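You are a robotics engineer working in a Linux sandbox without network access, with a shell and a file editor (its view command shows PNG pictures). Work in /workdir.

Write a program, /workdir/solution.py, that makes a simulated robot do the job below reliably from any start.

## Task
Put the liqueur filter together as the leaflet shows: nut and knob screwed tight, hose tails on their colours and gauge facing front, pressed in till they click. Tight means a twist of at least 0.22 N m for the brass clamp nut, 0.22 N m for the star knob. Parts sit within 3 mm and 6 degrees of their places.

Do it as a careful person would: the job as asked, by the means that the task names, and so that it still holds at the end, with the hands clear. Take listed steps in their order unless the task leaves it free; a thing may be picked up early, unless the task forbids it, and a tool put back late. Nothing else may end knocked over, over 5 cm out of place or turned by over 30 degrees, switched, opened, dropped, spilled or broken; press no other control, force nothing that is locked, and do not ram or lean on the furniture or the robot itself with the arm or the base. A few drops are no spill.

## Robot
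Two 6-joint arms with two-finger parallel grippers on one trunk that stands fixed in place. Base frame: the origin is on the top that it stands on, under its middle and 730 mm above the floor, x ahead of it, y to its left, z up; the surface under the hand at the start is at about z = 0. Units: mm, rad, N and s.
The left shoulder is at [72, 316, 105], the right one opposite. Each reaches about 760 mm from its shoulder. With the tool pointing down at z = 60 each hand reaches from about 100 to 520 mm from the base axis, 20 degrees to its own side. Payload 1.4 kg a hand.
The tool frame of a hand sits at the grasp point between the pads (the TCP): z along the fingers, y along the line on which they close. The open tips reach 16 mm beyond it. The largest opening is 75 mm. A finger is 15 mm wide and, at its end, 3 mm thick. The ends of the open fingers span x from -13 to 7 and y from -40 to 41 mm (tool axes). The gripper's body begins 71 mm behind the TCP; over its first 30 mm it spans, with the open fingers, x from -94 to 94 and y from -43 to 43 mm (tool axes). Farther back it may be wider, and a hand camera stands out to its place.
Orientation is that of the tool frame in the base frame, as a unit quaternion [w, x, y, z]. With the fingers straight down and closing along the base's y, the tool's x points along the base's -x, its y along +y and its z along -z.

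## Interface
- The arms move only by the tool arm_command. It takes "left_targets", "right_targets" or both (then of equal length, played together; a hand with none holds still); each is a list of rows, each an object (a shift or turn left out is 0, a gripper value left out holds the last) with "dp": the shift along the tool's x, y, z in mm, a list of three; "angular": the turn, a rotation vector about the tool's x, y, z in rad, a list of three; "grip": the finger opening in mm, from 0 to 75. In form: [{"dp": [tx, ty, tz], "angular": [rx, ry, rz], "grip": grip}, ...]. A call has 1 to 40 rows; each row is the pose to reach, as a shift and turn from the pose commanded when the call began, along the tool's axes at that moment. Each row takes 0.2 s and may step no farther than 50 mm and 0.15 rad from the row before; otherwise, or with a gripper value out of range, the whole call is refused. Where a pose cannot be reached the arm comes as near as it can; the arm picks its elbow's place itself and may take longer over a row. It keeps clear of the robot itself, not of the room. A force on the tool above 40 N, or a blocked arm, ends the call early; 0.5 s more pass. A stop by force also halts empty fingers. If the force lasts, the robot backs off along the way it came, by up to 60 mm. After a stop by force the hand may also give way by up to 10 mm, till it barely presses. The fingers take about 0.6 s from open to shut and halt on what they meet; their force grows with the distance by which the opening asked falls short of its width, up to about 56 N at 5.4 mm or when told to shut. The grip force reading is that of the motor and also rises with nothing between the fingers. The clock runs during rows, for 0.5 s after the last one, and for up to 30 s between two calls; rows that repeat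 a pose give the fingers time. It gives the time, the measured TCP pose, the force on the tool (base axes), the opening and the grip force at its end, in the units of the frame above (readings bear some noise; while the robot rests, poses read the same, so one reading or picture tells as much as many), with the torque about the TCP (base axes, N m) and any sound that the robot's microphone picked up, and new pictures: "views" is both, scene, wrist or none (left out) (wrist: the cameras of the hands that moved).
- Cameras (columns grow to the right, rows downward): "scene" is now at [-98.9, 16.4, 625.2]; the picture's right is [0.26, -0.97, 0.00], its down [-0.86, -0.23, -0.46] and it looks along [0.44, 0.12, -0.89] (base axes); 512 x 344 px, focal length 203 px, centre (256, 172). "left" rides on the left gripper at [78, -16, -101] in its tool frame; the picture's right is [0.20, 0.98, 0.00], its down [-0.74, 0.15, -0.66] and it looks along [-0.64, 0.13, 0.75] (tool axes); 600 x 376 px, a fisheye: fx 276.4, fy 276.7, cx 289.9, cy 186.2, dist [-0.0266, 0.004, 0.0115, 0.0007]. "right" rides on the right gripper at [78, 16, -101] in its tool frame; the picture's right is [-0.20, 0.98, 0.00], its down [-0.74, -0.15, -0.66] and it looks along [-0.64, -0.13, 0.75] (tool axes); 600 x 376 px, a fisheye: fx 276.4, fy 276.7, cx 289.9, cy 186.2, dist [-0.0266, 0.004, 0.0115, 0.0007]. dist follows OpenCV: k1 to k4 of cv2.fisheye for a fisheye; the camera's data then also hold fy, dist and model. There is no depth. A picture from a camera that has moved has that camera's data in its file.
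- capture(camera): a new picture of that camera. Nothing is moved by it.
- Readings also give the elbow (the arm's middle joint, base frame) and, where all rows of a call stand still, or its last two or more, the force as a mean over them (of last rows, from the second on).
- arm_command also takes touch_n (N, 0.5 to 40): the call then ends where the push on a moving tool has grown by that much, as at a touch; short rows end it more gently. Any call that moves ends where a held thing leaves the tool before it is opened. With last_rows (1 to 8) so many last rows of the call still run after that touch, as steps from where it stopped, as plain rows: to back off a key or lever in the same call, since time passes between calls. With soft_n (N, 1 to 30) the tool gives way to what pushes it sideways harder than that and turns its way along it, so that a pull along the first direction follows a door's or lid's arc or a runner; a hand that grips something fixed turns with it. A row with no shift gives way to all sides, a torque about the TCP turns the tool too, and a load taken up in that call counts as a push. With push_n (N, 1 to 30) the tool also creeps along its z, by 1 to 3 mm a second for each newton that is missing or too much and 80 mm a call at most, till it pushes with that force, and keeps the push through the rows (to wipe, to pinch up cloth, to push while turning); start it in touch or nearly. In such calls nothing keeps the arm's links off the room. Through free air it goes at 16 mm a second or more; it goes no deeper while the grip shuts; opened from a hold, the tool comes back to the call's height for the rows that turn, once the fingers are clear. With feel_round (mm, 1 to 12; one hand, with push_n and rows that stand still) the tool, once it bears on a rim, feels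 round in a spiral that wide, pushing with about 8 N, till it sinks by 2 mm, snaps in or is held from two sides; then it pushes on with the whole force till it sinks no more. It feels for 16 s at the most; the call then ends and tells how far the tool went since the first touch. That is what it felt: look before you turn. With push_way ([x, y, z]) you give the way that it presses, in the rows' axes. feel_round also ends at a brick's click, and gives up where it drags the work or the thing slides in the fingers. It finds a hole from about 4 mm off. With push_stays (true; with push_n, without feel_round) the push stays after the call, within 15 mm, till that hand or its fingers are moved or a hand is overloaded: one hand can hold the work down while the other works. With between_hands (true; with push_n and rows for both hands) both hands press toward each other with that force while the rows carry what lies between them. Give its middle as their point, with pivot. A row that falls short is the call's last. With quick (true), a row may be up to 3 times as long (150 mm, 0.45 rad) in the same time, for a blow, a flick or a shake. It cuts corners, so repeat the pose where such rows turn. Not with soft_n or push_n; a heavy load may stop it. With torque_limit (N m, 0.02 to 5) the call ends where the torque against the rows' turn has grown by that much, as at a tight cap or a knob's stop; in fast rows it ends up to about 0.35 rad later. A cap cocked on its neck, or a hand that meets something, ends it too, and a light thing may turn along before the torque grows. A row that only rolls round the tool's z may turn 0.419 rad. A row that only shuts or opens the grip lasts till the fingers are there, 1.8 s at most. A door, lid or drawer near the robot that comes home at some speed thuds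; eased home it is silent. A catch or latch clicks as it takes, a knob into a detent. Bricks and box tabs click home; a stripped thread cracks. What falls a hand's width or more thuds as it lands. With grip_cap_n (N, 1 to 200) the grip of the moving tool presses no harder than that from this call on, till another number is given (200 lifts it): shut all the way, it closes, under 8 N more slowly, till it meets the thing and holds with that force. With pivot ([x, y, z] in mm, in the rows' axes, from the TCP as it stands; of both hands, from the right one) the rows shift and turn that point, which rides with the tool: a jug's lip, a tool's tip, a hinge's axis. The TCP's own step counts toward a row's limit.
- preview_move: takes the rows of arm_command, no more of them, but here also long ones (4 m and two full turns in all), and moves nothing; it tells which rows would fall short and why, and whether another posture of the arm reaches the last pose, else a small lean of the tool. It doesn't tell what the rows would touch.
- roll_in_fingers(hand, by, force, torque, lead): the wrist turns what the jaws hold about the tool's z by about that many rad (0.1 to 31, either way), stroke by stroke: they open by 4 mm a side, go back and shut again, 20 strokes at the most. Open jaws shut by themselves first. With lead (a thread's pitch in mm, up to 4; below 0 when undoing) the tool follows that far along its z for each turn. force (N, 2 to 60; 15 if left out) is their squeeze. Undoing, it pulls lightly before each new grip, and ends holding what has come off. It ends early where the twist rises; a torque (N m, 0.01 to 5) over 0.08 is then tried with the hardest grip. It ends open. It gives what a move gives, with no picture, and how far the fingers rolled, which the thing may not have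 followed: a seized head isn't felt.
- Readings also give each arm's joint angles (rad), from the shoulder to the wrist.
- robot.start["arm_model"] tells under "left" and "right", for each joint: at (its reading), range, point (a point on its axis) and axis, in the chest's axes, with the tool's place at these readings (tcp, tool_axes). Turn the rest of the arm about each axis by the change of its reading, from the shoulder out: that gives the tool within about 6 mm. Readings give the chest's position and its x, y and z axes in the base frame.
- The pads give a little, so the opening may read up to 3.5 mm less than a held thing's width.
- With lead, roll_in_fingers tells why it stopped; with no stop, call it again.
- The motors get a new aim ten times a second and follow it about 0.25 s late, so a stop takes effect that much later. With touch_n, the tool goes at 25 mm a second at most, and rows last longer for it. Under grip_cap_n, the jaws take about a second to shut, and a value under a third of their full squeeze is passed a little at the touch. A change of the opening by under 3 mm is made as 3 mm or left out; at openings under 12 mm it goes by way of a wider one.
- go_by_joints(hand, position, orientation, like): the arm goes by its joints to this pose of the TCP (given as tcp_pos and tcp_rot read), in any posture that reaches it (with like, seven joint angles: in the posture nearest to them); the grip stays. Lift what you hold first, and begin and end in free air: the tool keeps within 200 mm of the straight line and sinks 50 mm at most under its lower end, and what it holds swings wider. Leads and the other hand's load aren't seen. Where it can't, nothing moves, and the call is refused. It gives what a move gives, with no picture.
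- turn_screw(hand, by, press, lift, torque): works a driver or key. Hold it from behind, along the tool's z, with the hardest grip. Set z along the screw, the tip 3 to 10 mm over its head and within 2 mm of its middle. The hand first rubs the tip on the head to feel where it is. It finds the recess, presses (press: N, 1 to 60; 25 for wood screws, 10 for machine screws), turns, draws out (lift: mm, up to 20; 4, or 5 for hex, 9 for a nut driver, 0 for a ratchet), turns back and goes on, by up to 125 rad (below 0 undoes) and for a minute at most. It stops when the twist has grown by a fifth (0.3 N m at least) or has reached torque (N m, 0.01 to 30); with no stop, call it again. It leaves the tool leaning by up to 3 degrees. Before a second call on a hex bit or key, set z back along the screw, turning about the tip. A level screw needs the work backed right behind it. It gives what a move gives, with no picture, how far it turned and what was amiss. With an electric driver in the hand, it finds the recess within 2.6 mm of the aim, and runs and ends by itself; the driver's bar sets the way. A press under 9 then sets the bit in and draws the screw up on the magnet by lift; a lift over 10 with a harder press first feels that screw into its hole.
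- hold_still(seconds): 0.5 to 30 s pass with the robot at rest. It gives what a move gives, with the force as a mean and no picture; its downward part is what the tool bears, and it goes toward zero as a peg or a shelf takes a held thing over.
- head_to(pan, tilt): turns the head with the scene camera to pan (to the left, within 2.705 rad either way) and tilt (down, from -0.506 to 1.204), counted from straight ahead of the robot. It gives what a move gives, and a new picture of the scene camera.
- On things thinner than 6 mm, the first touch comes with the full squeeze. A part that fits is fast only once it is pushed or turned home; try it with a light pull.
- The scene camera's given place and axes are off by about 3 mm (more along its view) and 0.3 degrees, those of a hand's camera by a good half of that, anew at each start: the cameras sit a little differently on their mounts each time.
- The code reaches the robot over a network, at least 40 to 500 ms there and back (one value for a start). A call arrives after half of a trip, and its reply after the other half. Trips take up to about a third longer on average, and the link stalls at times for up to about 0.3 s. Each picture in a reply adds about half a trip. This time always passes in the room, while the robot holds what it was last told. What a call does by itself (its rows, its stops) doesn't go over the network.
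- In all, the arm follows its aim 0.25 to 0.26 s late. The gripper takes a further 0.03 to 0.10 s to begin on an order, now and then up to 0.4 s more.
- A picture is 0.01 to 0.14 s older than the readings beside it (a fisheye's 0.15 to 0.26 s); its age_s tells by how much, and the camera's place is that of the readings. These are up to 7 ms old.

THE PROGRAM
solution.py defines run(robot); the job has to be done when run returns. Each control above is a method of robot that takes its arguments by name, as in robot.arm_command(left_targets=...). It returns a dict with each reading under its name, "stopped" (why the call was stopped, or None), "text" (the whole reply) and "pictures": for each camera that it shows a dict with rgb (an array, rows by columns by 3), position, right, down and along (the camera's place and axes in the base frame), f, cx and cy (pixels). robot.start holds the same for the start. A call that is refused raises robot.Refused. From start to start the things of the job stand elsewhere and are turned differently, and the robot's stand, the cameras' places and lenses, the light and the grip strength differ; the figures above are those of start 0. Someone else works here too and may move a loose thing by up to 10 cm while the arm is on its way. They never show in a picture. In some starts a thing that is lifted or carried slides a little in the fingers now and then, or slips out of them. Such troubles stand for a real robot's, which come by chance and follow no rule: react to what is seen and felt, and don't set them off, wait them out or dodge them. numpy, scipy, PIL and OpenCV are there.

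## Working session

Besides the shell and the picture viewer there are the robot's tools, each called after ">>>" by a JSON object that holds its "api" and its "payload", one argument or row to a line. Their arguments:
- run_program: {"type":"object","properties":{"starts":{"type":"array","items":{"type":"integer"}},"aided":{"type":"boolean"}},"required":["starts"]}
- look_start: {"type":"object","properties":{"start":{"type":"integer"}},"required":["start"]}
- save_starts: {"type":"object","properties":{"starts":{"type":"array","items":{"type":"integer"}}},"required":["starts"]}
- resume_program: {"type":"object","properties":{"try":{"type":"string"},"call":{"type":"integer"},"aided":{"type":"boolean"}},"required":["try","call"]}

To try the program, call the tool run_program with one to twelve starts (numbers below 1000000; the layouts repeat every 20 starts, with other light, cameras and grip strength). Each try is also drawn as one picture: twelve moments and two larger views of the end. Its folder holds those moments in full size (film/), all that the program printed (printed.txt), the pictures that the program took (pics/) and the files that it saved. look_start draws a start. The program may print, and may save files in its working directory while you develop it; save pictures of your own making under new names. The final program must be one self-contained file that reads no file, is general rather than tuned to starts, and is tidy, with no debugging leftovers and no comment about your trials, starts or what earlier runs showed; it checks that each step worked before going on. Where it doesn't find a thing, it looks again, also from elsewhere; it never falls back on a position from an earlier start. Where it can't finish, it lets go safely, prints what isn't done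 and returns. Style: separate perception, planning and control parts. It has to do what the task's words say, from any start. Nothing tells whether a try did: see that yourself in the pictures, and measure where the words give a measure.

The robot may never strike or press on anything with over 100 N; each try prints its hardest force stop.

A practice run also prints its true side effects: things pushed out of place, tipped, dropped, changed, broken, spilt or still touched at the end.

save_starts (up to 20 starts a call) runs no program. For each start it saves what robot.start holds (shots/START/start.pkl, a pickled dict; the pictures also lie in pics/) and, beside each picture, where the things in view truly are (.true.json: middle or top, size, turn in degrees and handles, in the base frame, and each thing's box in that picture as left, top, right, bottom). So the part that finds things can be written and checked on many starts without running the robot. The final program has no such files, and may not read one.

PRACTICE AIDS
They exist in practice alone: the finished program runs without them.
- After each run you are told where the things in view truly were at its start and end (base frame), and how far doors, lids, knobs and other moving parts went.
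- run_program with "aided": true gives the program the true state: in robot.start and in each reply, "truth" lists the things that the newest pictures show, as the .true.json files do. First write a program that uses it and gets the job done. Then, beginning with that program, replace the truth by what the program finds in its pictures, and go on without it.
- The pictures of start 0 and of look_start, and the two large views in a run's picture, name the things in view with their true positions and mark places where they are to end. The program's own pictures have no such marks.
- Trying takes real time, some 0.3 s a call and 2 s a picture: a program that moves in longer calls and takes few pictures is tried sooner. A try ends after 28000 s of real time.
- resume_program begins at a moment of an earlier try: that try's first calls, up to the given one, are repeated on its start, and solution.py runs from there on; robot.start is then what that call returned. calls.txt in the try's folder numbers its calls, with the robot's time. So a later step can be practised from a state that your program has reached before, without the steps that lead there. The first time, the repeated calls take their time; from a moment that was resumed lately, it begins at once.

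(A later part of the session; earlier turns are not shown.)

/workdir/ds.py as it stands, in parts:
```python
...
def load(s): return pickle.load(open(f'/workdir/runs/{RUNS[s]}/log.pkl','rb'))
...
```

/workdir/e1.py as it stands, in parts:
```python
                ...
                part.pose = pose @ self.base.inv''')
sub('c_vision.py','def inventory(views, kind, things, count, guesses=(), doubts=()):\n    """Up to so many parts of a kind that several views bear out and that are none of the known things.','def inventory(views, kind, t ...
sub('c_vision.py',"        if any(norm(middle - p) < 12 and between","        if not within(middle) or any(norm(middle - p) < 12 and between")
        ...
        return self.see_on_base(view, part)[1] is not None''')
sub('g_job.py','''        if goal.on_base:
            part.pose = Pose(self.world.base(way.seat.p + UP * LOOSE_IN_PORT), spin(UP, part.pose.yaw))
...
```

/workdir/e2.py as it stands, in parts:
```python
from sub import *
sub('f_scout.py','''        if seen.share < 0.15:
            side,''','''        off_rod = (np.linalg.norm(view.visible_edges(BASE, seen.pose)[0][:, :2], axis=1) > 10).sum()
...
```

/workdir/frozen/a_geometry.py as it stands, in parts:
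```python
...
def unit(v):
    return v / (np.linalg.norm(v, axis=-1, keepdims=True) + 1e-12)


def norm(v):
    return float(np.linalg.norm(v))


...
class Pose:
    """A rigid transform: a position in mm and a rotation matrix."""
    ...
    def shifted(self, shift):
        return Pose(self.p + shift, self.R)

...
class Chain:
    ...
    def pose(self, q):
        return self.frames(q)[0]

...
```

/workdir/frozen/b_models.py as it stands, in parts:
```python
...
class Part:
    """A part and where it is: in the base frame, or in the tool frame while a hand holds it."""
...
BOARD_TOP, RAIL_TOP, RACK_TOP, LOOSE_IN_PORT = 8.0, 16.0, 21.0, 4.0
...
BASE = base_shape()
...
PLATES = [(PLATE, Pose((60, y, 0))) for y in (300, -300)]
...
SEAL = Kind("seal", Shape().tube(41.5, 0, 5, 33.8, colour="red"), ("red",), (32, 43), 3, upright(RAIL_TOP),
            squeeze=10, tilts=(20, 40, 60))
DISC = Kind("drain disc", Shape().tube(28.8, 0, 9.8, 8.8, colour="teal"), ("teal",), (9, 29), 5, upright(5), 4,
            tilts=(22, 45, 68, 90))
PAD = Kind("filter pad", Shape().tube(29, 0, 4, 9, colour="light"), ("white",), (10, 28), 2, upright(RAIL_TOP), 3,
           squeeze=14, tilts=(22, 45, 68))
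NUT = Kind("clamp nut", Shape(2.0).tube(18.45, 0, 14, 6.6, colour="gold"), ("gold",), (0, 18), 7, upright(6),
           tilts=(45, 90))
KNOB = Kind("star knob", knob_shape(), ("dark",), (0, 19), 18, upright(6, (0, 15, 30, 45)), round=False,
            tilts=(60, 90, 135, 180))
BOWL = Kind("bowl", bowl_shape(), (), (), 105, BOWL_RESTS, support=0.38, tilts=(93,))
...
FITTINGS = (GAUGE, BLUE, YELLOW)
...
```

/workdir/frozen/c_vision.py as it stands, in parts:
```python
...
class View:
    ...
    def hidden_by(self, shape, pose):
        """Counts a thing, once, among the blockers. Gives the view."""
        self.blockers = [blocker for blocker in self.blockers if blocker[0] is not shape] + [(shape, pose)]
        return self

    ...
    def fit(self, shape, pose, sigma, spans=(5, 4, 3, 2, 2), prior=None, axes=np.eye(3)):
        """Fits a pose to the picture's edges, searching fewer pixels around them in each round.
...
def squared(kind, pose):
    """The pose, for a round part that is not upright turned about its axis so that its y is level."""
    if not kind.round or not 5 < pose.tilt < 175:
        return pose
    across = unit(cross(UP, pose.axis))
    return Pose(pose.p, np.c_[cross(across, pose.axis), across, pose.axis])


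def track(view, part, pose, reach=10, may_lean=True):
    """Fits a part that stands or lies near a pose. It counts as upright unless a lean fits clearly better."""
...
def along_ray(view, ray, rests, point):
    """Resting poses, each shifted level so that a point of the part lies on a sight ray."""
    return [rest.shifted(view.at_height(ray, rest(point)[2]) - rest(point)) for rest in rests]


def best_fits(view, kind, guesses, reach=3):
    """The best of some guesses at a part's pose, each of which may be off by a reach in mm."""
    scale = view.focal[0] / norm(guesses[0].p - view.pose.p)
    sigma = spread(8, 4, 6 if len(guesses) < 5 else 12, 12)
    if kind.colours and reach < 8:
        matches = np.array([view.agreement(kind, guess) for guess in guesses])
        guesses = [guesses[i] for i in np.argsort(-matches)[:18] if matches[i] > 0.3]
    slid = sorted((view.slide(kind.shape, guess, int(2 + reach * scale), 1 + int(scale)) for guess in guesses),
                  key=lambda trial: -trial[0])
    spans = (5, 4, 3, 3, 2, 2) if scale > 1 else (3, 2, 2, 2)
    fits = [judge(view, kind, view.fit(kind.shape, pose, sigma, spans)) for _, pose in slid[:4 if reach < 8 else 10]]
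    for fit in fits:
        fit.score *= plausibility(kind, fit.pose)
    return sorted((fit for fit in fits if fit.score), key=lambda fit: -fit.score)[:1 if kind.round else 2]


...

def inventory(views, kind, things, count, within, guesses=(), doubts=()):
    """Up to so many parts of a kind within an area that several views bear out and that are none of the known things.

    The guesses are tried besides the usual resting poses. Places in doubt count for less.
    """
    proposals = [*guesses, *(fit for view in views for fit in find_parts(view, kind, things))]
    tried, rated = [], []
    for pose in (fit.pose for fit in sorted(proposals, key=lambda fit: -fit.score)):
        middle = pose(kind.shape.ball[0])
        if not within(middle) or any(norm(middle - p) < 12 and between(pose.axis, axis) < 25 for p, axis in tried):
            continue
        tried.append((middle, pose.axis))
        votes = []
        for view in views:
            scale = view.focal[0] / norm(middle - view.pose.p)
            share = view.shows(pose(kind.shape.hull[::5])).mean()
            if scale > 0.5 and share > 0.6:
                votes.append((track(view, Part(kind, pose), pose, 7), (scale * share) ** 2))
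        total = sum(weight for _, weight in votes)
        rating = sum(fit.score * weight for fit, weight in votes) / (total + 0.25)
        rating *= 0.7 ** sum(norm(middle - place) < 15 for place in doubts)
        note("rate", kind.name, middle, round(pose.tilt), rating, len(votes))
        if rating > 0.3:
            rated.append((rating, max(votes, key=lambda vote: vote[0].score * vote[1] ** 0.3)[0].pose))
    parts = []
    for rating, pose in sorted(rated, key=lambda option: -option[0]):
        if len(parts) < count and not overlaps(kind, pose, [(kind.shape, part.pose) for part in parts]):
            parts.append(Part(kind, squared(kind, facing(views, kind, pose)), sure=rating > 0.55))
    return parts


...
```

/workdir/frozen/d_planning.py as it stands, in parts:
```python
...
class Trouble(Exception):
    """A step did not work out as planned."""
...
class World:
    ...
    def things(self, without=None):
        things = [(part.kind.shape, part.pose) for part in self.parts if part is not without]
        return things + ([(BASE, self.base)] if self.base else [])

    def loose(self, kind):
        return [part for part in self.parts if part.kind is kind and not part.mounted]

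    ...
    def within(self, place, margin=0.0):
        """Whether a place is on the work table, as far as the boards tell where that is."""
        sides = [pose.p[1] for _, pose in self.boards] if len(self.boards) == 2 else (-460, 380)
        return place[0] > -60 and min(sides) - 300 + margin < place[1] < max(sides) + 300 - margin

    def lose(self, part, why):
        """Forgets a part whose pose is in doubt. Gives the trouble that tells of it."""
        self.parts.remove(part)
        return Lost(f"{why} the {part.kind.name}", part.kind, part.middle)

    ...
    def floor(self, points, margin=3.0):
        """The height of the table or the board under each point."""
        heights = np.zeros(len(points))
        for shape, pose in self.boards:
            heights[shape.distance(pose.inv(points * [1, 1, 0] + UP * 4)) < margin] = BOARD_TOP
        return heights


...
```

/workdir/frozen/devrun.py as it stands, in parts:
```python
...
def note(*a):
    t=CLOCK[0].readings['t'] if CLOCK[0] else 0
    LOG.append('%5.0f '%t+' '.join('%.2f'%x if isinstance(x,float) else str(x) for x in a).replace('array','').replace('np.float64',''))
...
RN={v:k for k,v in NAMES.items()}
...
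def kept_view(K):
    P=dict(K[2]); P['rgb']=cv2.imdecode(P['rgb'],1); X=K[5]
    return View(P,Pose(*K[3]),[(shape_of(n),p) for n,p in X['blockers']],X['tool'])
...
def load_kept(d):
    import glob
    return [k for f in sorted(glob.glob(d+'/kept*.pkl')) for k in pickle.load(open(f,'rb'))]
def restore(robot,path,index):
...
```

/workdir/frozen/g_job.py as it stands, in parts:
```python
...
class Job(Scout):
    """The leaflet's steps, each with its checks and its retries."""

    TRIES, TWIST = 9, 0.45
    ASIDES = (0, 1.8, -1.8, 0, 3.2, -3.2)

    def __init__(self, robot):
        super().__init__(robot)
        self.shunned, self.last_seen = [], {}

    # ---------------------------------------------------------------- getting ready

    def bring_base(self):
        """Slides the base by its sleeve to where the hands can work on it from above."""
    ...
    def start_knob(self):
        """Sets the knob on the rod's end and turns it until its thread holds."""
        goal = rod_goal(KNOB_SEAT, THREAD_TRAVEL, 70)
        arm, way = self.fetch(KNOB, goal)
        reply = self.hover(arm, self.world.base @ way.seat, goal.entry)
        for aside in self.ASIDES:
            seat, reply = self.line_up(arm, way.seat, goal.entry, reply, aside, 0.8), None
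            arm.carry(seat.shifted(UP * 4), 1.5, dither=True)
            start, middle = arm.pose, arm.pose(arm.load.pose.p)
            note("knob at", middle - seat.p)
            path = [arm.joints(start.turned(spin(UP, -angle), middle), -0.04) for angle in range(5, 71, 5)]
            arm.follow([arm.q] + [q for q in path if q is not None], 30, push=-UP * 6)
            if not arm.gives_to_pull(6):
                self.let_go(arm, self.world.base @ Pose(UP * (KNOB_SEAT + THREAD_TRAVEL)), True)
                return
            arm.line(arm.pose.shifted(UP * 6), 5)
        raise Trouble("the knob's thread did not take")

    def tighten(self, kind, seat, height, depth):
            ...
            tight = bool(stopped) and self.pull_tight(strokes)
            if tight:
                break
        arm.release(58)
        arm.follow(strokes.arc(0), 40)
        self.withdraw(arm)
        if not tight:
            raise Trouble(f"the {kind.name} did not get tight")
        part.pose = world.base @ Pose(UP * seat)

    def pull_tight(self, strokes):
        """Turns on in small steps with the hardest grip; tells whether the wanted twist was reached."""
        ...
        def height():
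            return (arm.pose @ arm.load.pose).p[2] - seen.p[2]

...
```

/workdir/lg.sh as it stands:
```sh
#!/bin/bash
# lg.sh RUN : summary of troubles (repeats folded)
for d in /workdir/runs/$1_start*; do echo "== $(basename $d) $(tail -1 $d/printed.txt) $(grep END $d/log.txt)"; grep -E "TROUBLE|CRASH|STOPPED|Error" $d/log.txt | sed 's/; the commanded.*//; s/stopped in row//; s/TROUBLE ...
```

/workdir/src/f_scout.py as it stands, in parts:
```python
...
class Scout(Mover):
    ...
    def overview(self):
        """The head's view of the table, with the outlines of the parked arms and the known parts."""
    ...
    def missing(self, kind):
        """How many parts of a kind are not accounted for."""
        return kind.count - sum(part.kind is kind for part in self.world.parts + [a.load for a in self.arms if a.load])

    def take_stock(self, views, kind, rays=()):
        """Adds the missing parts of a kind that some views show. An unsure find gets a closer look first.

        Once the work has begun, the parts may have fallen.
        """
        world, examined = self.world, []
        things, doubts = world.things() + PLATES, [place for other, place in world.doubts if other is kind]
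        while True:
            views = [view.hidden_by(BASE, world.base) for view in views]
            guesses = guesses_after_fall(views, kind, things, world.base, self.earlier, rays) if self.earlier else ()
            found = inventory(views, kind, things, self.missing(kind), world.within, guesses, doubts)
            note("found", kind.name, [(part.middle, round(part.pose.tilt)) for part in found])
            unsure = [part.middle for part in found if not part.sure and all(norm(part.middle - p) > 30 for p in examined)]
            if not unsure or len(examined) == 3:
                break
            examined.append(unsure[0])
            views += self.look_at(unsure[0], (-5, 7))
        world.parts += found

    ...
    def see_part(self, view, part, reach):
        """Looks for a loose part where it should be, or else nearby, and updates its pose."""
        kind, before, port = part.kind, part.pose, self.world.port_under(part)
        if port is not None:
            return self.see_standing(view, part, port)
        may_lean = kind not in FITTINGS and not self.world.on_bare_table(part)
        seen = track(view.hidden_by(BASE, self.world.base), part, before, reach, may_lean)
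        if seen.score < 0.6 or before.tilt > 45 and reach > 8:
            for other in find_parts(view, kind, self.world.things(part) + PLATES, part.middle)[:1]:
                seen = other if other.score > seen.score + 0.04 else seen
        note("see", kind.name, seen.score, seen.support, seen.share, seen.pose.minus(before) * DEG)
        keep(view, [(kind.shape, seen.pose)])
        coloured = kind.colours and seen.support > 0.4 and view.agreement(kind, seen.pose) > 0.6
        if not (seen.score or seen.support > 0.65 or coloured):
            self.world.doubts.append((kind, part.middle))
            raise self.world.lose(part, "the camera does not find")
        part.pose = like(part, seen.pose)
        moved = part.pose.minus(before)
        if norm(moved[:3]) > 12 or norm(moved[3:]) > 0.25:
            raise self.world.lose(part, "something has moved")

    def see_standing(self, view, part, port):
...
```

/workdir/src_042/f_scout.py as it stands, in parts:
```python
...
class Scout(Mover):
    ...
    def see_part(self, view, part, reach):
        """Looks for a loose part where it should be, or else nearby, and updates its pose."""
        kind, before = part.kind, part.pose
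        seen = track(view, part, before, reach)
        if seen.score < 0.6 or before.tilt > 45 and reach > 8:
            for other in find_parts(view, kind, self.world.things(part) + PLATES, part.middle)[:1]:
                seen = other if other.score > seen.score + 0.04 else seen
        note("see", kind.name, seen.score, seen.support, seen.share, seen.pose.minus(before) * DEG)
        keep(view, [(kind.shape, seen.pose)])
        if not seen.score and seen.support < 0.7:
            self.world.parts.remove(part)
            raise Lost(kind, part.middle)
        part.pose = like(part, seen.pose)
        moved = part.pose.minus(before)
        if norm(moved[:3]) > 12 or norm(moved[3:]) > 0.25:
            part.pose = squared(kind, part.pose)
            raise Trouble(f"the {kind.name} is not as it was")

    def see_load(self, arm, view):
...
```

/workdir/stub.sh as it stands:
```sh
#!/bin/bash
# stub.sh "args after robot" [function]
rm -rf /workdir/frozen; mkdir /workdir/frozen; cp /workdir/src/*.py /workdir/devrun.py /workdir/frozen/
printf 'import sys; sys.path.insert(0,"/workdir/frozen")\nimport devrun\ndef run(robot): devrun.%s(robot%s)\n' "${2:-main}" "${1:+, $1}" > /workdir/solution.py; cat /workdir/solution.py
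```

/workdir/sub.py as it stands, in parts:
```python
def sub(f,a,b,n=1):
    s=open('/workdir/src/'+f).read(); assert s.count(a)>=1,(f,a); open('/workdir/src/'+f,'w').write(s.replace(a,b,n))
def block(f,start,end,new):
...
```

```bash
cd /workdir && cat > e3.py <<'E'
from sub import *
sub('g_job.py',"    ASIDES = (0, 1.8, -1.8, 0, 3.2, -3.2)\n","")
sub('g_job.py',"        for aside in self.ASIDES:\n            seat, reply","        for aside in (0, 1.8, -1.8, 0, 3.2, -3.2):\n            seat, reply")
sub('g_job.py',"        for aside in self.ASIDES:\n            seen, reply","        for aside in (0, 2.5, -2.5, 5, -5, 7.5):\n            seen, reply")
sub('c_vision.py','''def best_fits(''','''def racked(view, kind, pose):
    """The pose, for a fitting that stands in the rack moved along the line of sight to the rack's height."""
    if kind not in FITTINGS or pose.tilt > 15 or pose.p[2] > RACK_TOP + 10:
        return pose
    middle = UP * kind.middle
    return along_ray(view, unit(pose(middle) - view.pose.p), [Pose(UP * RACK_TOP, pose.R)], middle)[0]


def best_fits(''')
block('c_vision.py','''                votes.append((track(''','''    parts = []
    for rating''','''                votes.append((track(view, Part(kind, pose), pose, 7, kind not in FITTINGS), (scale * share) ** 2, view))
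        total = sum(weight for _, weight, _ in votes)
        rating = sum(fit.score * weight for fit, weight, _ in votes) / (total + 0.25)
        rating *= 0.7 ** sum(norm(middle - place) < 15 for place in doubts)
        note("rate", kind.name, middle, round(pose.tilt), rating, len(votes))
        if rating > 0.3:
            best, _, view = max(votes, key=lambda vote: vote[0].score * vote[1] ** 0.3)
            rated.append((rating, racked(view, kind, best.pose)))
''')
E
python3 e3.py; cat > t66.py <<'E'
from devrun import *
import glob
for d in sorted(glob.glob('runs/049_*')):
    job=restore(None,d,1); w=job.world; L=open(d+'/log.txt').read().split('\n'); n=[i for i,l in enumerate(L) if 'STEP 1 ' in l][0]
    V=[kept_view(K) for K in load_kept(d) if K[0]<=n and not K[5]['items']]
    o=[]
    for k in FITTINGS:
        p=w.loose(k)[0]; f=inventory([v.hidden_by(BASE,w.base) for v in V],k,w.things(p)+PLATES,1,w.within); o.append('%s->%s'%(p.middle.round(),f and f[0].middle.round()))
    print(d[-3:],*o)
E
python3 t66.py; ./stub.sh; rm -rf src_050; cp -r src src_050
```

```text
300 [ 217. -214.   40.]->[ 215. -215.   45.] [208. -74.  33.]->[208. -74.  33.] [ 213. -144.   31.]->[ 213. -144.   33.]
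307 [ 205. -433.   14.]->[ 205. -433.   14.] [ 261. -241.    8.]->[ 261. -241.    8.] [ 265. -387.   29.]->[ 263. -386.   33.]
308 [ 255. -557.   39.]->[ 253. -552.   45.] [ 249. -346.   13.]->[ 249. -346.   13.] [ 256. -485.   26.]->[ 253. -481.   33.]
309 [ 268. -352.   40.]->[ 265. -351.   45.] [ 269. -214.   30.]->[ 267. -214.   33.] [ 241. -302.   13.]->[ 241. -302.   13.]
312 [ 232. -264.   40.]->[ 230. -263.   45.] [ 229. -123.   31.]->[ 228. -122.   33.] [ 229. -193.   31.]->[ 228. -194.   33.]
318 [ 271. -405.   39.]->[ 269. -402.   45.] [ 277. -196.   16.]->[ 280. -195.   12.] [ 267. -333.   34.]->[ 267. -333.   33.]
import sys; sys.path.insert(0,"/workdir/frozen")
import devrun
def run(robot): devrun.main(robot)
```

```bash
cd /workdir && cat > e4.py <<'E'
from sub import *
block('c_vision.py','def racked(','def best_fits(','''def rested(view, kind, pose, floor):
    """The pose, for a fitting moved along the line of sight onto the rack or up out of what it lies on."""
    if kind not in FITTINGS:
        return pose
    middle = pose(UP * kind.middle)
    lift = max(floor(middle[None], 0.1)[0] - pose(kind.shape.hull)[:, 2].min(), 0)
    if pose.tilt < 15 and pose.p[2] < RACK_TOP + 10:
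        lift = RACK_TOP - pose.p[2]
    return pose.shifted((view.pose.p - middle) * lift / (view.pose.p[2] - middle[2]))


''')
sub('c_vision.py',"racked(view, kind, best.pose)","rested(view, kind, best.pose, table.floor)")
sub('c_vision.py','def inventory(views, kind, things, count, within, guesses=(), doubts=()):\n    """Up to so many parts of a kind within an area that','def inventory(views, kind, things, count, table, guesses=(), doubts=()):\n    """Up to so many parts of a kind on the table that')
sub('c_vision.py',"if not within(middle) or any","if not table.within(middle) or any")
sub('f_scout.py',"self.missing(kind), world.within, guesses","self.missing(kind), world, guesses")
E
python3 e4.py; sed -i 's/1,w.within)/1,w)/' t66.py; python3 t66.py; ./stub.sh; rm -rf src_050; cp -r src src_050
```

```text
300 [ 217. -214.   40.]->[ 215. -215.   45.] [208. -74.  33.]->[208. -74.  33.] [ 213. -144.   31.]->[ 213. -144.   33.]
307 [ 205. -433.   14.]->[ 204. -431.   21.] [ 261. -241.    8.]->[ 259. -242.   12.] [ 265. -387.   29.]->[ 263. -386.   33.]
308 [ 255. -557.   39.]->[ 253. -552.   45.] [ 249. -346.   13.]->[ 249. -346.   13.] [ 256. -485.   26.]->[ 253. -481.   33.]
309 [ 268. -352.   40.]->[ 265. -351.   45.] [ 269. -214.   30.]->[ 267. -214.   33.] [ 241. -302.   13.]->[ 238. -301.   20.]
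312 [ 232. -264.   40.]->[ 230. -263.   45.] [ 229. -123.   31.]->[ 228. -122.   33.] [ 229. -193.   31.]->[ 228. -194.   33.]
318 [ 271. -405.   39.]->[ 269. -402.   45.] [ 277. -196.   16.]->[ 279. -196.   13.] [ 267. -333.   34.]->[ 267. -333.   33.]
import sys; sys.path.insert(0,"/workdir/frozen")
import devrun
def run(robot): devrun.main(robot)
```

>>> {"api": "run_program", "payload": {
  "starts": [321,322,330,331,335,337],
  "aided": true
}}

```text
start 321: the program ran to its end; ended at 1623 s after 489 calls; force stops 0; side effects: none; picture: runs/050_start321/film.png
truly, at the start (base frame, mm): filter base middle [295.0, 116.0, 81.0], turned 175.0 degrees; drain disc middle [372.0, 546.0, 13.0], turned 85.0 degrees; filter pad middle [297.0, 552.0, 18.0], turned 85.0 degrees; drain disc middle [364.0, 456.0, 13.0], turned 85.0 degrees; filter pad middle [289.0, 463.0, 18.0], turned 85.0 degrees; drain disc middle [352.0, 290.0, 5.0], turned 2.0 degrees; filter pad middle [281.0, 373.0, 18.0], turned 85.0 degrees; drain disc middle [28.0, 486.0, 5.0], turned -7.0 degrees; bowl seal middle [328.0, -78.0, 19.0], turned 92.0 degrees; filter bowl middle [397.0, -180.0, 60.0], turned -4.0 degrees; brass clamp nut middle [214.0, 469.0, 15.0], turned 85.0 degrees; star knob middle [206.0, 380.0, 21.0], turned 85.0 degrees; blue hose tail middle [212.0, -75.0, 33.0], turned -88.0 degrees; yellow hose tail middle [215.0, -145.0, 33.0], turned -88.0 degrees; pressure gauge middle [217.0, -215.0, 44.0], turned -88.0 degrees; disc board middle [289.0, 463.0, 11.0], turned -95.0 degrees
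truly, at the end (base frame, mm): filter base middle [248.0, 104.0, 81.0], turned 179.0 degrees; drain disc middle [249.0, 104.0, 71.0], turned 8.0 degrees; filter pad middle [248.0, 103.0, 92.0], turned -8.0 degrees; drain disc middle [248.0, 103.0, 57.0], turned 13.0 degrees; filter pad middle [249.0, 104.0, 78.0], turned 7.0 degrees; drain disc middle [248.0, 103.0, 99.0], turned 44.0 degrees; filter pad middle [249.0, 103.0, 64.0], turned 21.0 degrees; drain disc middle [248.0, 104.0, 85.0], turned 166.0 degrees; bowl seal middle [247.0, 104.0, 42.0], turned 102.0 degrees; filter bowl middle [248.0, 104.0, 97.0], turned 32.0 degrees; brass clamp nut middle [248.0, 104.0, 111.0], turned -22.0 degrees; star knob middle [248.0, 104.0, 163.0], turned -28.0 degrees; blue hose tail middle [328.0, 126.0, 53.0], turned 120.0 degrees; yellow hose tail middle [168.0, 130.0, 53.0], turned -120.0 degrees; pressure gauge middle [328.0, 75.0, 64.0], turned -179.0 degrees; disc board middle [289.0, 463.0, 11.0], turned -95.0 degrees
done cpu 143

start 322: the program ran to its end; ended at 1639 s after 486 calls; force stops 0; side effects: none; picture: runs/050_start322/film.png
truly, at the start (base frame, mm): filter base middle [307.0, -180.0, 81.0], turned -17.0 degrees; drain disc middle [363.0, 241.0, 13.0], turned 6.0 degrees; filter pad middle [288.0, 204.0, 18.0], turned 88.0 degrees; drain disc middle [360.0, 112.0, 13.0], turned 88.0 degrees; filter pad middle [285.0, 114.0, 18.0], turned 88.0 degrees; drain disc middle [358.0, 22.0, 13.0], turned 88.0 degrees; filter pad middle [283.0, 24.0, 18.0], turned 88.0 degrees; drain disc middle [37.0, 121.0, 5.0], turned -44.0 degrees; bowl seal middle [335.0, -371.0, 19.0], turned 87.0 degrees; filter bowl middle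 [404.0, -522.0, 60.0], turned 90.0 degrees; brass clamp nut middle [210.0, 116.0, 15.0], turned 88.0 degrees; star knob middle [208.0, 26.0, 21.0], turned 88.0 degrees; blue hose tail middle [221.0, -359.0, 33.0], turned -93.0 degrees; yellow hose tail middle [218.0, -429.0, 33.0], turned -93.0 degrees; pressure gauge middle [214.0, -499.0, 44.0], turned -93.0 degrees; lemon print tea towel middle [530.0, 253.0, 18.0], its own corners [[622.0, 272.0, 1.0], [492.0, 364.0, 1.0], [471.0, 112.0, 1.0], [669.0, 241.0, 1.0]], 31% lying open
truly, at the end (base frame, mm): filter base middle [307.0, -180.0, 81.0], turned -17.0 degrees; drain disc middle [307.0, -180.0, 85.0], turned -42.0 degrees; filter pad middle [307.0, -181.0, 92.0], turned 48.0 degrees; drain disc middle [307.0, -180.0, 71.0], turned 70.0 degrees; filter pad middle [308.0, -180.0, 78.0], turned 35.0 degrees; drain disc middle [307.0, -180.0, 57.0], turned 70.0 degrees; filter pad middle [308.0, -180.0, 64.0], turned 51.0 degrees; drain disc middle [308.0, -181.0, 99.0], turned -151.0 degrees; bowl seal middle [307.0, -181.0, 42.0], turned 152.0 degrees; filter bowl middle [307.0, -181.0, 97.0], turned -168.0 degrees; brass clamp nut middle [307.0, -180.0, 111.0], turned 33.0 degrees; star knob middle [307.0, -180.0, 163.0], turned 59.0 degrees; blue hose tail middle [224.0, -181.0, 53.0], turned 132.0 degrees; yellow hose tail middle [376.0, -227.0, 53.0], turned -4.0 degrees; pressure gauge middle [239.0, -130.0, 64.0], turned -17.0 degrees; bowl board middle [304.0, -433.0, 10.0], turned -93.0 degrees
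done cpu 167

start 330: the program ran to its end; ended at 1952 s after 531 calls; force stops 0; side effects: none; picture: runs/050_start330/film.png
truly, at the start (base frame, mm): filter base middle [358.0, -4.0, 81.0], turned -10.0 degrees; drain disc middle [408.0, 381.0, 13.0], turned 86.0 degrees; filter pad middle [334.0, 387.0, 18.0], turned 86.0 degrees; drain disc middle [402.0, 291.0, 13.0], turned 86.0 degrees; filter pad middle [327.0, 297.0, 18.0], turned 86.0 degrees; drain disc middle [395.0, 202.0, 13.0], turned 86.0 degrees; filter pad middle [321.0, 207.0, 18.0], turned 86.0 degrees; drain disc middle [203.0, 421.0, 9.0], turned 55.0 degrees; bowl seal middle [372.0, -188.0, 19.0], turned 89.0 degrees; filter bowl middle [473.0, -295.0, 60.0], turned 94.0 degrees; brass clamp nut middle [252.0, 302.0, 15.0], turned 86.0 degrees; star knob middle [240.0, 188.0, 21.0], turned -158.0 degrees; blue hose tail middle [257.0, -179.0, 33.0], turned -91.0 degrees; yellow hose tail middle [256.0, -249.0, 33.0], turned -91.0 degrees; pressure gauge middle [255.0, -319.0, 44.0], turned -91.0 degrees; disc board middle [327.0, 297.0, 11.0], turned -94.0 degrees
truly, at the end (base frame, mm): filter base middle [201.0, 39.0, 81.0], turned -10.0 degrees; drain disc middle [202.0, 38.0, 85.0], turned -3.0 degrees; filter pad middle [201.0, 39.0, 78.0], turned 10.0 degrees; drain disc middle [202.0, 39.0, 57.0], turned 27.0 degrees; filter pad middle [201.0, 39.0, 64.0], turned 1.0 degrees; drain disc middle [202.0, 38.0, 71.0], turned 55.0 degrees; filter pad middle [201.0, 39.0, 92.0], turned 28.0 degrees; drain disc middle [201.0, 38.0, 99.0], turned -111.0 degrees; bowl seal middle [201.0, 39.0, 42.0], turned 92.0 degrees; filter bowl middle [202.0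, 39.0, 97.0], turned -140.0 degrees; brass clamp nut middle [201.0, 39.0, 111.0], turned -4.0 degrees; star knob middle [201.0, 39.0, 163.0], turned 171.0 degrees; blue hose tail middle [118.0, 30.0, 54.0], turned -86.0 degrees; yellow hose tail middle [276.0, 2.0, 53.0], turned -162.0 degrees; pressure gauge middle [127.0, 80.0, 64.0], turned -10.0 degrees; bowl board middle [342.0, -250.0, 10.0], turned -91.0 degrees
done cpu 156

start 331: the program ran to its end; ended at 1501 s after 442 calls; force stops 0; side effects: none; picture: runs/050_start331/film.png
truly, at the start (base frame, mm): filter base middle [340.0, -11.0, 81.0], turned 19.0 degrees; drain disc middle [417.0, 409.0, 12.0], turned -117.0 degrees; filter pad middle [327.0, 371.0, 18.0], turned 83.0 degrees; drain disc middle [389.0, 272.0, 13.0], turned 83.0 degrees; filter pad middle [315.0, 282.0, 18.0], turned 83.0 degrees; drain disc middle [378.0, 183.0, 13.0], turned 83.0 degrees; filter pad middle [304.0, 192.0, 18.0], turned 83.0 degrees; bowl seal middle [362.0, -233.0, 19.0], turned 87.0 degrees; filter bowl middle [372.0, -414.0, 60.0], turned -97.0 degrees; brass clamp nut middle [226.0, 290.0, 15.0], turned -15.0 degrees; star knob middle [229.0, 202.0, 21.0], turned 83.0 degrees; blue hose tail middle [248.0, -219.0, 33.0], turned -93.0 degrees; yellow hose tail middle [244.0, -288.0, 33.0], turned -93.0 degrees; pressure gauge middle [240.0, -358.0, 44.0], turned -93.0 degrees; bowl board middle [329.0, -293.0, 10.0], turned -93.0 degrees; disc board middle [315.0, 282.0, 11.0], turned -97.0 degrees
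truly, at the end (base frame, mm): filter base middle [241.0, -48.0, 81.0], turned 13.0 degrees; drain disc middle [241.0, -47.0, 85.0], turned 98.0 degrees; filter pad middle [241.0, -47.0, 64.0], turned 5.0 degrees; drain disc middle [241.0, -47.0, 57.0], turned 20.0 degrees; filter pad middle [241.0, -47.0, 78.0], turned 19.0 degrees; drain disc middle [241.0, -47.0, 71.0], turned 35.0 degrees; filter pad middle [241.0, -47.0, 92.0], turned 48.0 degrees; drain disc middle [241.0, -48.0, 99.0], turned -12.0 degrees; bowl seal middle [241.0, -48.0, 42.0], turned 84.0 degrees; filter bowl middle [242.0, -47.0, 97.0], turned 6.0 degrees; brass clamp nut middle [241.0, -48.0, 111.0], turned -27.0 degrees; star knob middle [241.0, -48.0, 163.0], turned 103.0 degrees; blue hose tail middle [169.0, -89.0, 53.0], turned 24.0 degrees; yellow hose tail middle [324.0, -53.0, 53.0], turned 39.0 degrees; pressure gauge middle [157.0, -38.0, 64.0], turned 13.0 degrees; bowl board middle [329.0, -294.0, 10.0], turned -93.0 degrees
done cpu 112

start 335: the program ran to its end; ended at 1631 s after 479 calls; force stops 0; side effects: none; picture: runs/050_start335/film.png
truly, at the start (base frame, mm): filter base middle [308.0, -175.0, 81.0], turned 176.0 degrees; drain disc middle [366.0, 228.0, 13.0], turned 52.0 degrees; filter pad middle [276.0, 229.0, 18.0], turned 90.0 degrees; drain disc middle [351.0, 139.0, 13.0], turned 90.0 degrees; filter pad middle [276.0, 139.0, 18.0], turned 90.0 degrees; drain disc middle [347.0, 17.0, 13.0], turned 179.0 degrees; filter pad middle [276.0, 49.0, 18.0], turned 90.0 degrees; drain disc middle [37.0, 114.0, 5.0], turned 57.0 degrees; bowl seal middle [329.0, -371.0, 19.0], turned 93.0 degrees; filter bowl middle [427.0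, -505.0, 60.0], turned 27.0 degrees; brass clamp nut middle [201.0, 139.0, 15.0], turned 90.0 degrees; star knob middle [186.0, 66.0, 21.0], turned 73.0 degrees; blue hose tail middle [214.0, -370.0, 33.0], turned -87.0 degrees; yellow hose tail middle [218.0, -440.0, 33.0], turned -87.0 degrees; pressure gauge middle [221.0, -510.0, 44.0], turned -87.0 degrees; lemon print tea towel middle [530.0, 253.0, 18.0], its own corners [[622.0, 272.0, 1.0], [492.0, 364.0, 1.0], [471.0, 112.0, 1.0], [669.0, 241.0, 1.0]], 31% lying open
truly, at the end (base frame, mm): filter base middle [261.0, -126.0, 81.0], turned 177.0 degrees; drain disc middle [261.0, -126.0, 99.0], turned 123.0 degrees; bowl seal middle [262.0, -126.0, 42.0], turned 166.0 degrees; filter bowl middle [261.0, -125.0, 97.0], turned 55.0 degrees; brass clamp nut middle [261.0, -126.0, 111.0], turned 48.0 degrees; star knob middle [261.0, -126.0, 163.0], turned 60.0 degrees; blue hose tail middle [342.0, -106.0, 53.0], turned 59.0 degrees; yellow hose tail middle [182.0, -99.0, 53.0], turned 90.0 degrees; bowl board middle [302.0, -435.0, 10.0], turned -87.0 degrees; folded blue t-shirt middle [284.0, 678.0, 52.0], turned -90.0 degrees; folded blue t-shirt middle [285.0, 673.0, 31.0], turned -89.0 degrees; folded blue t-shirt middle [283.0, 680.0, 10.0], turned -91.0 degrees; terracotta tile middle [90.0, 688.0, 5.0], turned -90.0 degrees; disc board middle [276.0, 139.0, 11.0], turned -90.0 degrees; lemon print tea towel middle [530.0, 253.0, 18.0], its own corners [[622.0, 272.0, 1.0], [492.0, 364.0, 1.0], [471.0, 112.0, 1.0], [669.0, 241.0, 1.0]], 31% lying open
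done cpu 181

start 337: the program ran to its end; ended at 1706 s after 482 calls; force stops 0; side effects: none; picture: runs/050_start337/film.png
truly, at the start (base frame, mm): filter base middle [291.0, 148.0, 81.0], turned 136.0 degrees; drain disc middle [367.0, 553.0, 13.0], turned -77.0 degrees; filter pad middle [276.0, 529.0, 18.0], turned 90.0 degrees; drain disc middle [351.0, 439.0, 13.0], turned 90.0 degrees; filter pad middle [276.0, 439.0, 18.0], turned 90.0 degrees; drain disc middle [351.0, 349.0, 13.0], turned 90.0 degrees; filter pad middle [276.0, 349.0, 18.0], turned 90.0 degrees; drain disc middle [8.0, 428.0, 5.0], turned -96.0 degrees; bowl seal middle [311.0, -70.0, 19.0], turned 87.0 degrees; filter bowl middle [341.0, -258.0, 60.0], turned -123.0 degrees; brass clamp nut middle [201.0, 439.0, 15.0], turned 90.0 degrees; star knob middle [182.0, 324.0, 21.0], turned 90.0 degrees; blue hose tail middle [196.0, -58.0, 33.0], turned -93.0 degrees; yellow hose tail middle [193.0, -128.0, 33.0], turned -93.0 degrees; pressure gauge middle [190.0, -197.0, 44.0], turned -93.0 degrees; disc board middle [276.0, 439.0, 11.0], turned -90.0 degrees
truly, at the end (base frame, mm): filter base middle [271.0, 147.0, 81.0], turned 137.0 degrees; drain disc middle [271.0, 147.0, 85.0], turned -142.0 degrees; filter pad middle [272.0, 146.0, 92.0], turned 14.0 degrees; drain disc middle [271.0, 146.0, 71.0], turned 34.0 degrees; filter pad middle [272.0, 147.0, 64.0], turned 37.0 degrees; drain disc middle [272.0, 147.0, 57.0], turned 42.0 degrees; drain disc middle [272.0, 146.0, 99.0], turned -144.0 degrees; bowl seal middle [271.0, 147.0, 42.0], turned 103.0 degrees; filter bowl middle [271.0, 146.0, 97.0], turned -50.0 degrees; brass clamp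 nut middle [271.0, 147.0, 111.0], turned -22.0 degrees; star knob middle [271.0, 147.0, 163.0], turned 154.0 degrees; blue hose tail middle [346.0, 110.0, 53.0], turned -15.0 degrees; yellow hose tail middle [229.0, 219.0, 53.0], turned -89.0 degrees; pressure gauge middle [311.0, 72.0, 64.0], turned 136.0 degrees; disc board middle [276.0, 439.0, 11.0], turned -90.0 degrees; bowl board middle [278.0, -131.0, 10.0], turned -92.0 degrees
done cpu 149
```

```bash
cd /workdir; ./lg.sh 050; grep "TRUE let go" runs/050_start335/log.txt | cut -c1-90 | tail -14; ls runs/050_start335
```

```text
== 050_start321 done cpu 143  1614 END t=1613.7
 216 STOPPED  6 (left hand): the held thing left the tool
 217 stack drain disc 1 the drain disc did not come up with the hand
 965 STOPPED  5 (right hand): the held thing left the tool
 966 put on the bowl the right arm was stopped on its way
== 050_start322 done cpu 167  1634 END t=1634.3
 138 STOPPED  3 (right hand): the held thing left the tool
 139 lay in the seal the right arm was stopped on its way
 713 STOPPED  4 (right hand): the held thing left the tool
 713 put on the clamp nut the right arm was stopped on its way
== 050_start330 done cpu 156  1945 END t=1944.9
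 152 STOPPED  6 (left hand): the held thing left the tool
 396 STOPPED  40 (left hand): the held thing left the tool
 397 STOPPED stopped (left hand): the held thing left the tool
 397 stack filter pad 1 the filter pad has slid in the hand
 x3 1121 put on the bowl something has moved the bowl
== 050_start331 done cpu 112  1496 END t=1496.0
== 050_start335 done cpu 181  1622 END t=1622.1
 957 put on the bowl something has moved the bowl
 982 put on the bowl no hand can take the bowl
== 050_start337 done cpu 149  1701 END t=1700.8
  205    TRUE let go seal [ 0.  0. 43.] tilt 0 yaw -12 [40.0, 45.0]
  265    TRUE let go drain disc [ 0.1 -1.  57. ] tilt 0 yaw 15 [52.0, 62.0]
  321    TRUE let go filter pad [-1.  -0.1 64. ] tilt 0 yaw -110 [62.0, 66.0]
  382    TRUE let go drain disc [-0.9 -1.1 71. ] tilt 0 yaw -127 [66.0, 76.0]
  447    TRUE let go filter pad [ 0.  0. 78.] tilt 0 yaw -113 [76.0, 80.0]
  510    TRUE let go drain disc [ 0.1 -1.  85. ] tilt 0 yaw 173 [80.0, 90.0]
  571    TRUE let go filter pad [-1.  -0.1 92. ] tilt 0 yaw -172 [90.0, 94.0]
  640    TRUE let go drain disc [ 0.  0. 99.] tilt 0 yaw -50 [94.0, 104.0]
  697    TRUE let go clamp nut [  0.   0. 121.] tilt 0 yaw -112 [114.0, 128.0]
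 1128    TRUE let go bowl [ 0.1 -1.  97. ] tilt 0 yaw -122 [45.0, 150.0]
 1176    TRUE let go star knob [  0.   0. 170.] tilt 0 yaw -175 [157.0, 183.0]
 1507    TRUE let go gauge [-0.5 -1.2 64. ] tilt 0 yaw 0 [29.0, 100.0]
 1564    TRUE let go blue tail [ 0.2 -0.2 53. ] tilt 2 yaw -118 [28.0, 78.0]
 1622    TRUE let go yellow tail [ 0.3  1.2 53. ] tilt 2 yaw -87 [28.0, 78.0]
calls.txt
cks.pkl
film
film.png
kept.pkl
kept01.pkl
kept02.pkl
kept03.pkl
log.txt
pics
printed.txt
solution.py
trace.txt
```

View /workdir/runs/050_start335/film.png

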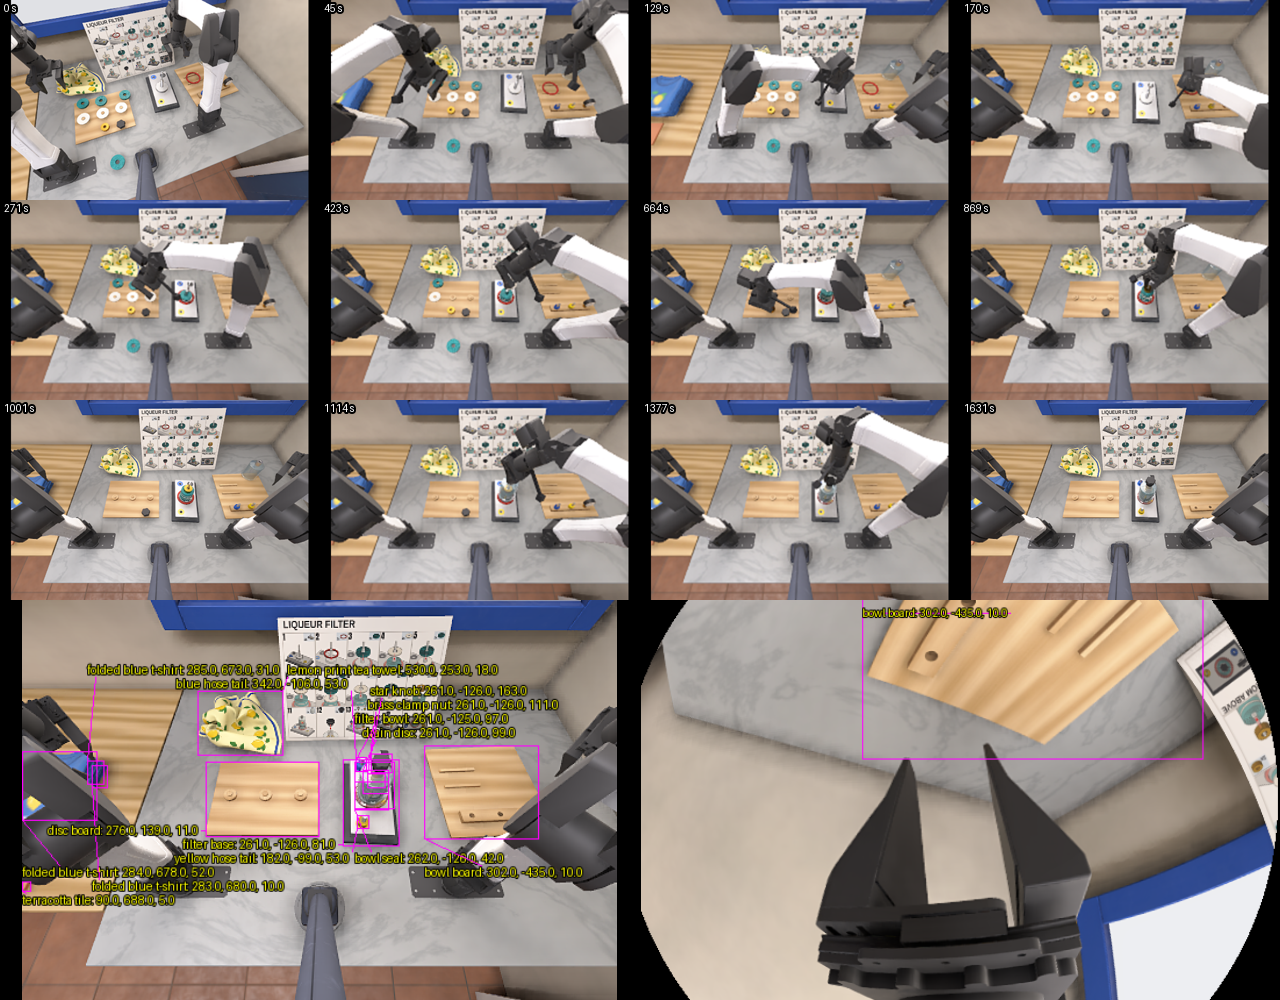

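```bash
cd /workdir && for s in 330 335; do echo == $s; grep "found bowl" runs/050_start$s/log.txt | head -1;  sed -n '/STEP 12/,/width/p' runs/050_start$s/log.txt | sed 's/(\([0-9.]*\))/\1/g' | cut -c1-140 | head -32; done
```

```text
== 330
   93 found bowl [(([ 488.7, -294.7,   49.7]), 0)]
 1110 STEP 12 put on the bowl t=1110.3
 1110 plan bowl [ 488.7 -294.7   49.7] right 0.35 (35, 0, 0, 0, 0.0, 0.0, 95.0) 52 direct
 1121 see bowl 0.61 0.45 0.88 [-9.   1.   7.9  0.2 -0.4  0. ] #141
 1121 TROUBLE put on the bowl something has moved the bowl
 1128 located 0.86 [200.2  42.6   0. ] -9.53
 1131 changes [([ 61. , 592.1,  20. ]), ([ 479.4, -293.8,   57.7])] #142 #143
 1136 found bowl [] #144 #145
 1146 rate bowl [ 483.  -288.7   55.4] 3 0.52 2
 1146 found bowl [(([ 481.1, -289. ,   55. ]), 0)]
 1152 rate bowl [ 483.  -288.7   55.4] 3 0.58 4
 1152 found bowl [(([ 481.1, -289. ,   55. ]), 0)]
 1152 plan bowl [ 481.1 -289.    55. ] right 1.14 (35, 0, 0, 0, 0.0, 0.0, 95.0) 52 direct
 1158 see bowl 0.64 0.52 0.89 [-10.2  -2.2   7.4  -0.2   0.5   0. ] #146
 1158 TROUBLE put on the bowl something has moved the bowl
 1165 located 0.86 [200.2  42.5   0. ] -9.54
 1168 changes [([ 59.9, 590.9,  20. ]), ([ 471.3, -291. ,   62.3])] #147 #148
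 1174 found bowl [] #149 #150
 1184 rate bowl [ 483.9 -290.5   54.5] 3 0.32 2
 1184 found bowl [(([ 482.8, -290.6,   53.1]), 0)]
 1189 rate bowl [ 483.9 -290.5   54.5] 3 0.49 4
 1189 found bowl [(([ 484.9, -291.7,   52.6]), 0)]
 1189 plan bowl [ 484.9 -291.7   52.6] right 0.71 (35, 0, 0, 0, 0.0, 0.0, 95.0) 52 direct
 1195 see bowl 0.67 0.58 0.88 [-9.4 -0.   8.   0.3  0.3  0. ] #151
 1195 TROUBLE put on the bowl something has moved the bowl
 1202 located 0.86 [200.2  42.5   0. ] -9.54
 1205 changes [([ 66.9, 581.7,  20. ]), ([ 475.8, -292. ,   60.6])] #152 #153
 1211 found bowl [] #154 #155
 1220 rate bowl [ 484.4 -288.9   55.4] 3 0.52 2
 1220 found bowl [(([ 482.5, -289.2,   54.6]), 0)]
 1226 rate bowl [ 484.4 -288.9   55.4] 3 0.58 4
 1226 found bowl [(([ 482.5, -289.2,   54.6]), 0)]
 1226 plan bowl [ 482.5 -289.2   54.6] right 1.25 (28, 0, 0, 0, 0.0, 0.0, 95.0) 52 direct
== 335
   86 found bowl [(([ 439.9, -514.4,   49.6]), 0)]
  951 STEP 12 put on the bowl t=951.2
  951 plan bowl [ 439.9 -514.4   49.6] right 0.34 (35, 0, 0, 0, 0.0, 0.0, 95.0) 52 direct
  957 see bowl 0.66 0.55 0.86 [-9.   9.6  9.5  0.3 -0.5  0. ] #135
  957 TROUBLE put on the bowl something has moved the bowl
  963 located 0.87 [ 259.1 -125.3    0.1] 177.36
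  965 changes [([ 168.1, -127.4,   20. ]), ([355.1, -90.8,  20. ]), ([ 358.2, -177.3,   20. ]), ([ 430.4, -505. ,   59.1])] #136 #137
  972 rate bowl [ 393.8 -261.    63. ] 9 0.00 2
  972 rate bowl [ 154.8 -137.4   74.4] 97 0.45 2
  972 rate bowl [297.4 -65.7  84.9] 91 0.25 1
  972 found bowl [(([ 160.8, -137.9,   76.1]), 96)]
  982 rate bowl [ 393.8 -261.    63. ] 9 0.00 4
  982 rate bowl [ 290.2 -148.5   71.7] 99 0.00 0
  982 rate bowl [ 160.5 -126.2   80.4] 96 0.26 4
  982 rate bowl [ 154.8 -137.4   74.4] 97 0.47 4
  982 rate bowl [316.8 -62.2  95.6] 91 0.26 1
  982 rate bowl [297.4 -65.7  84.9] 91 0.17 2
  982 found bowl [(([ 160.8, -137.9,   76.1]), 96)]
  982 TROUBLE put on the bowl no hand can take the bowl
 1001 located 0.88 [ 259.1 -125.3    0.1] 177.36
 1004 changes [([ 168.4, -127.6,   20. ]), ([352.5, -89.7,  20. ]), ([ 358. , -177.4,   20. ]), ([ 160.8, -137.9,   76.1])] #138 #139
 1010 rate bowl [ 368.2 -245.1   64.6] 8 0.00 1
 1010 rate bowl [ 307.6 -151.8  103.6] 9 0.21 2
 1010 rate bowl [ 393.5 -256.1   57.2] 7 0.00 2
 1010 rate bowl [ 159.3 -117.9   83.9] 93 0.21 2
 1010 found bowl [] #140 #141
 1020 rate bowl [339.6 -73.9  53. ] 90 0.00 0
 1020 rate bowl [ 291.5 -147.8   70.3] 99 0.32 1
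 1020 rate bowl [313.4 -70.   92.7] 90 0.17 2
 1020 rate bowl [ 311.3 -147.4   82.3] 92 0.15 2
 1020 found bowl [(([ 293.4, -147.9,   70.2]), 99)]
 1032 rate bowl [ 438.6 -520.4   51.4] 8 0.49 2
 1032 rate bowl [ 498.6 -220.5   59.8] 10 0.10 3
```

```bash
cd /workdir && cat > e5.py <<'E'
from sub import *
block('c_vision.py','def rested(','def best_fits(','''def rested(view, kind, pose, floor):
    """A part's pose, moved along the line of sight up out of what it lies on or, for a fitting, onto the rack."""
    middle, points = pose(UP * kind.middle), pose(kind.shape.hull)
    lift = max(np.quantile(floor(points, 0.1), 0.7) - points[:, 2].min(), 0)
    if kind in FITTINGS and pose.tilt < 15 and pose.p[2] < RACK_TOP + 10:
        lift = RACK_TOP - pose.p[2]
    return pose.shifted((view.pose.p - middle) * lift / (view.pose.p[2] - middle[2]))


''')
sub('f_scout.py','''            raise self.world.lose(part, "something has moved")
''','''            part.pose = squared(kind, part.pose)
            raise Trouble(f"the {kind.name} has moved") if seen.score > 0.55 else self.world.lose(part, "something has moved")
''')
sub('g_job.py','''        part.pose = world.base @ Pose(UP * seat)
''','''        part.pose = world.base @ Pose(UP * seat)
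        self.earlier = self.overview()
''')
E
python3 e5.py; cat > t67.py <<'E'
from devrun import *
import glob,json
E={}
for d in sorted(glob.glob('runs/050_*')+glob.glob('runs/049_*')[:3]):
    job=restore(None,d,1); w=job.world; L=open(d+'/log.txt').read().split('\n'); n=[i for i,l in enumerate(L) if 'STEP 1 ' in l][0]
    KK=load_kept(d); V=[kept_view(K) for K in KK if K[0]<=n and not K[5]['items']]
    T=[x for f in glob.glob('shots/%d/pics/*.true.json'%(int(d[-3:])%20)) for x in (lambda j:j if isinstance(j,list) else j['things'])(json.load(open(f)))]
    for k in (SEAL,DISC,PAD,NUT,KNOB,BOWL):
        old=w.loose(k); f=inventory([v.hidden_by(BASE,w.base) for v in V],k,[(p.kind.shape,p.pose) for p in w.parts if p.kind is not k]+[(BASE,w.base)]+PLATES,k.count,w)
        err=lambda ps:[round(min(norm(p.middle-x['centre']) for x in T if x['name']==RN[k])) for p in ps]
        E.setdefault(k.name,[[],[]]); E[k.name][0]+=err(old); E[k.name][1]+=err(f)
for k,(a,b) in E.items(): print(k,sorted(a)[-9:],sorted(b)[-9:])
E
python3 t67.py
```

```text
seal [2, 3, 3, 4, 4, 4, 4, 5, 5] [2, 3, 3, 4, 4, 4, 4, 5, 5]
drain disc [5, 5, 5, 5, 5, 5, 8, 8, 287] [4, 4, 4, 4, 5, 5, 5, 13, 287]
filter pad [3, 3, 3, 3, 3, 3, 4, 4, 5] [3, 3, 3, 3, 3, 4, 4, 4, 5]
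clamp nut [1, 1, 2, 2, 2, 3, 3, 4, 6] [0, 1, 2, 2, 2, 3, 4, 5]
star knob [1, 1, 2, 3, 3, 3, 3, 3, 4] [1, 1, 1, 1, 2, 2, 2, 3, 3]
bowl [2, 3, 5, 8, 10, 13, 19, 19, 21] [2, 3, 3, 5, 5, 5, 6, 7, 13]
```

```bash
cd /workdir && cat > e6.py <<'E'
from sub import *
sub('c_vision.py','''    lift = max(np.quantile(floor(points, 0.1), 0.7) - points[:, 2].min(), 0)
''','''    lowest = points[:, 2].min()
    lift = max(np.quantile(floor(points[points[:, 2] < lowest + 1.5], 0.1), 0.7) - lowest, 0)
''')
E
python3 e6.py; python3 t67.py; ./stub.sh; rm -rf src_051; cp -r src src_051
```

```text
seal [2, 3, 3, 4, 4, 4, 4, 5, 5] [2, 3, 3, 4, 4, 4, 4, 5, 5]
drain disc [5, 5, 5, 5, 5, 5, 8, 8, 287] [3, 4, 4, 4, 4, 5, 5, 5, 287]
filter pad [3, 3, 3, 3, 3, 3, 4, 4, 5] [3, 3, 3, 3, 3, 4, 4, 4, 5]
clamp nut [1, 1, 2, 2, 2, 3, 3, 4, 6] [0, 1, 2, 2, 2, 3, 4, 5]
star knob [1, 1, 2, 3, 3, 3, 3, 3, 4] [1, 1, 1, 1, 2, 2, 2, 3, 3]
bowl [2, 3, 5, 8, 10, 13, 19, 19, 21] [2, 3, 3, 3, 5, 5, 5, 6, 7]
import sys; sys.path.insert(0,"/workdir/frozen")
import devrun
def run(robot): devrun.main(robot)
```

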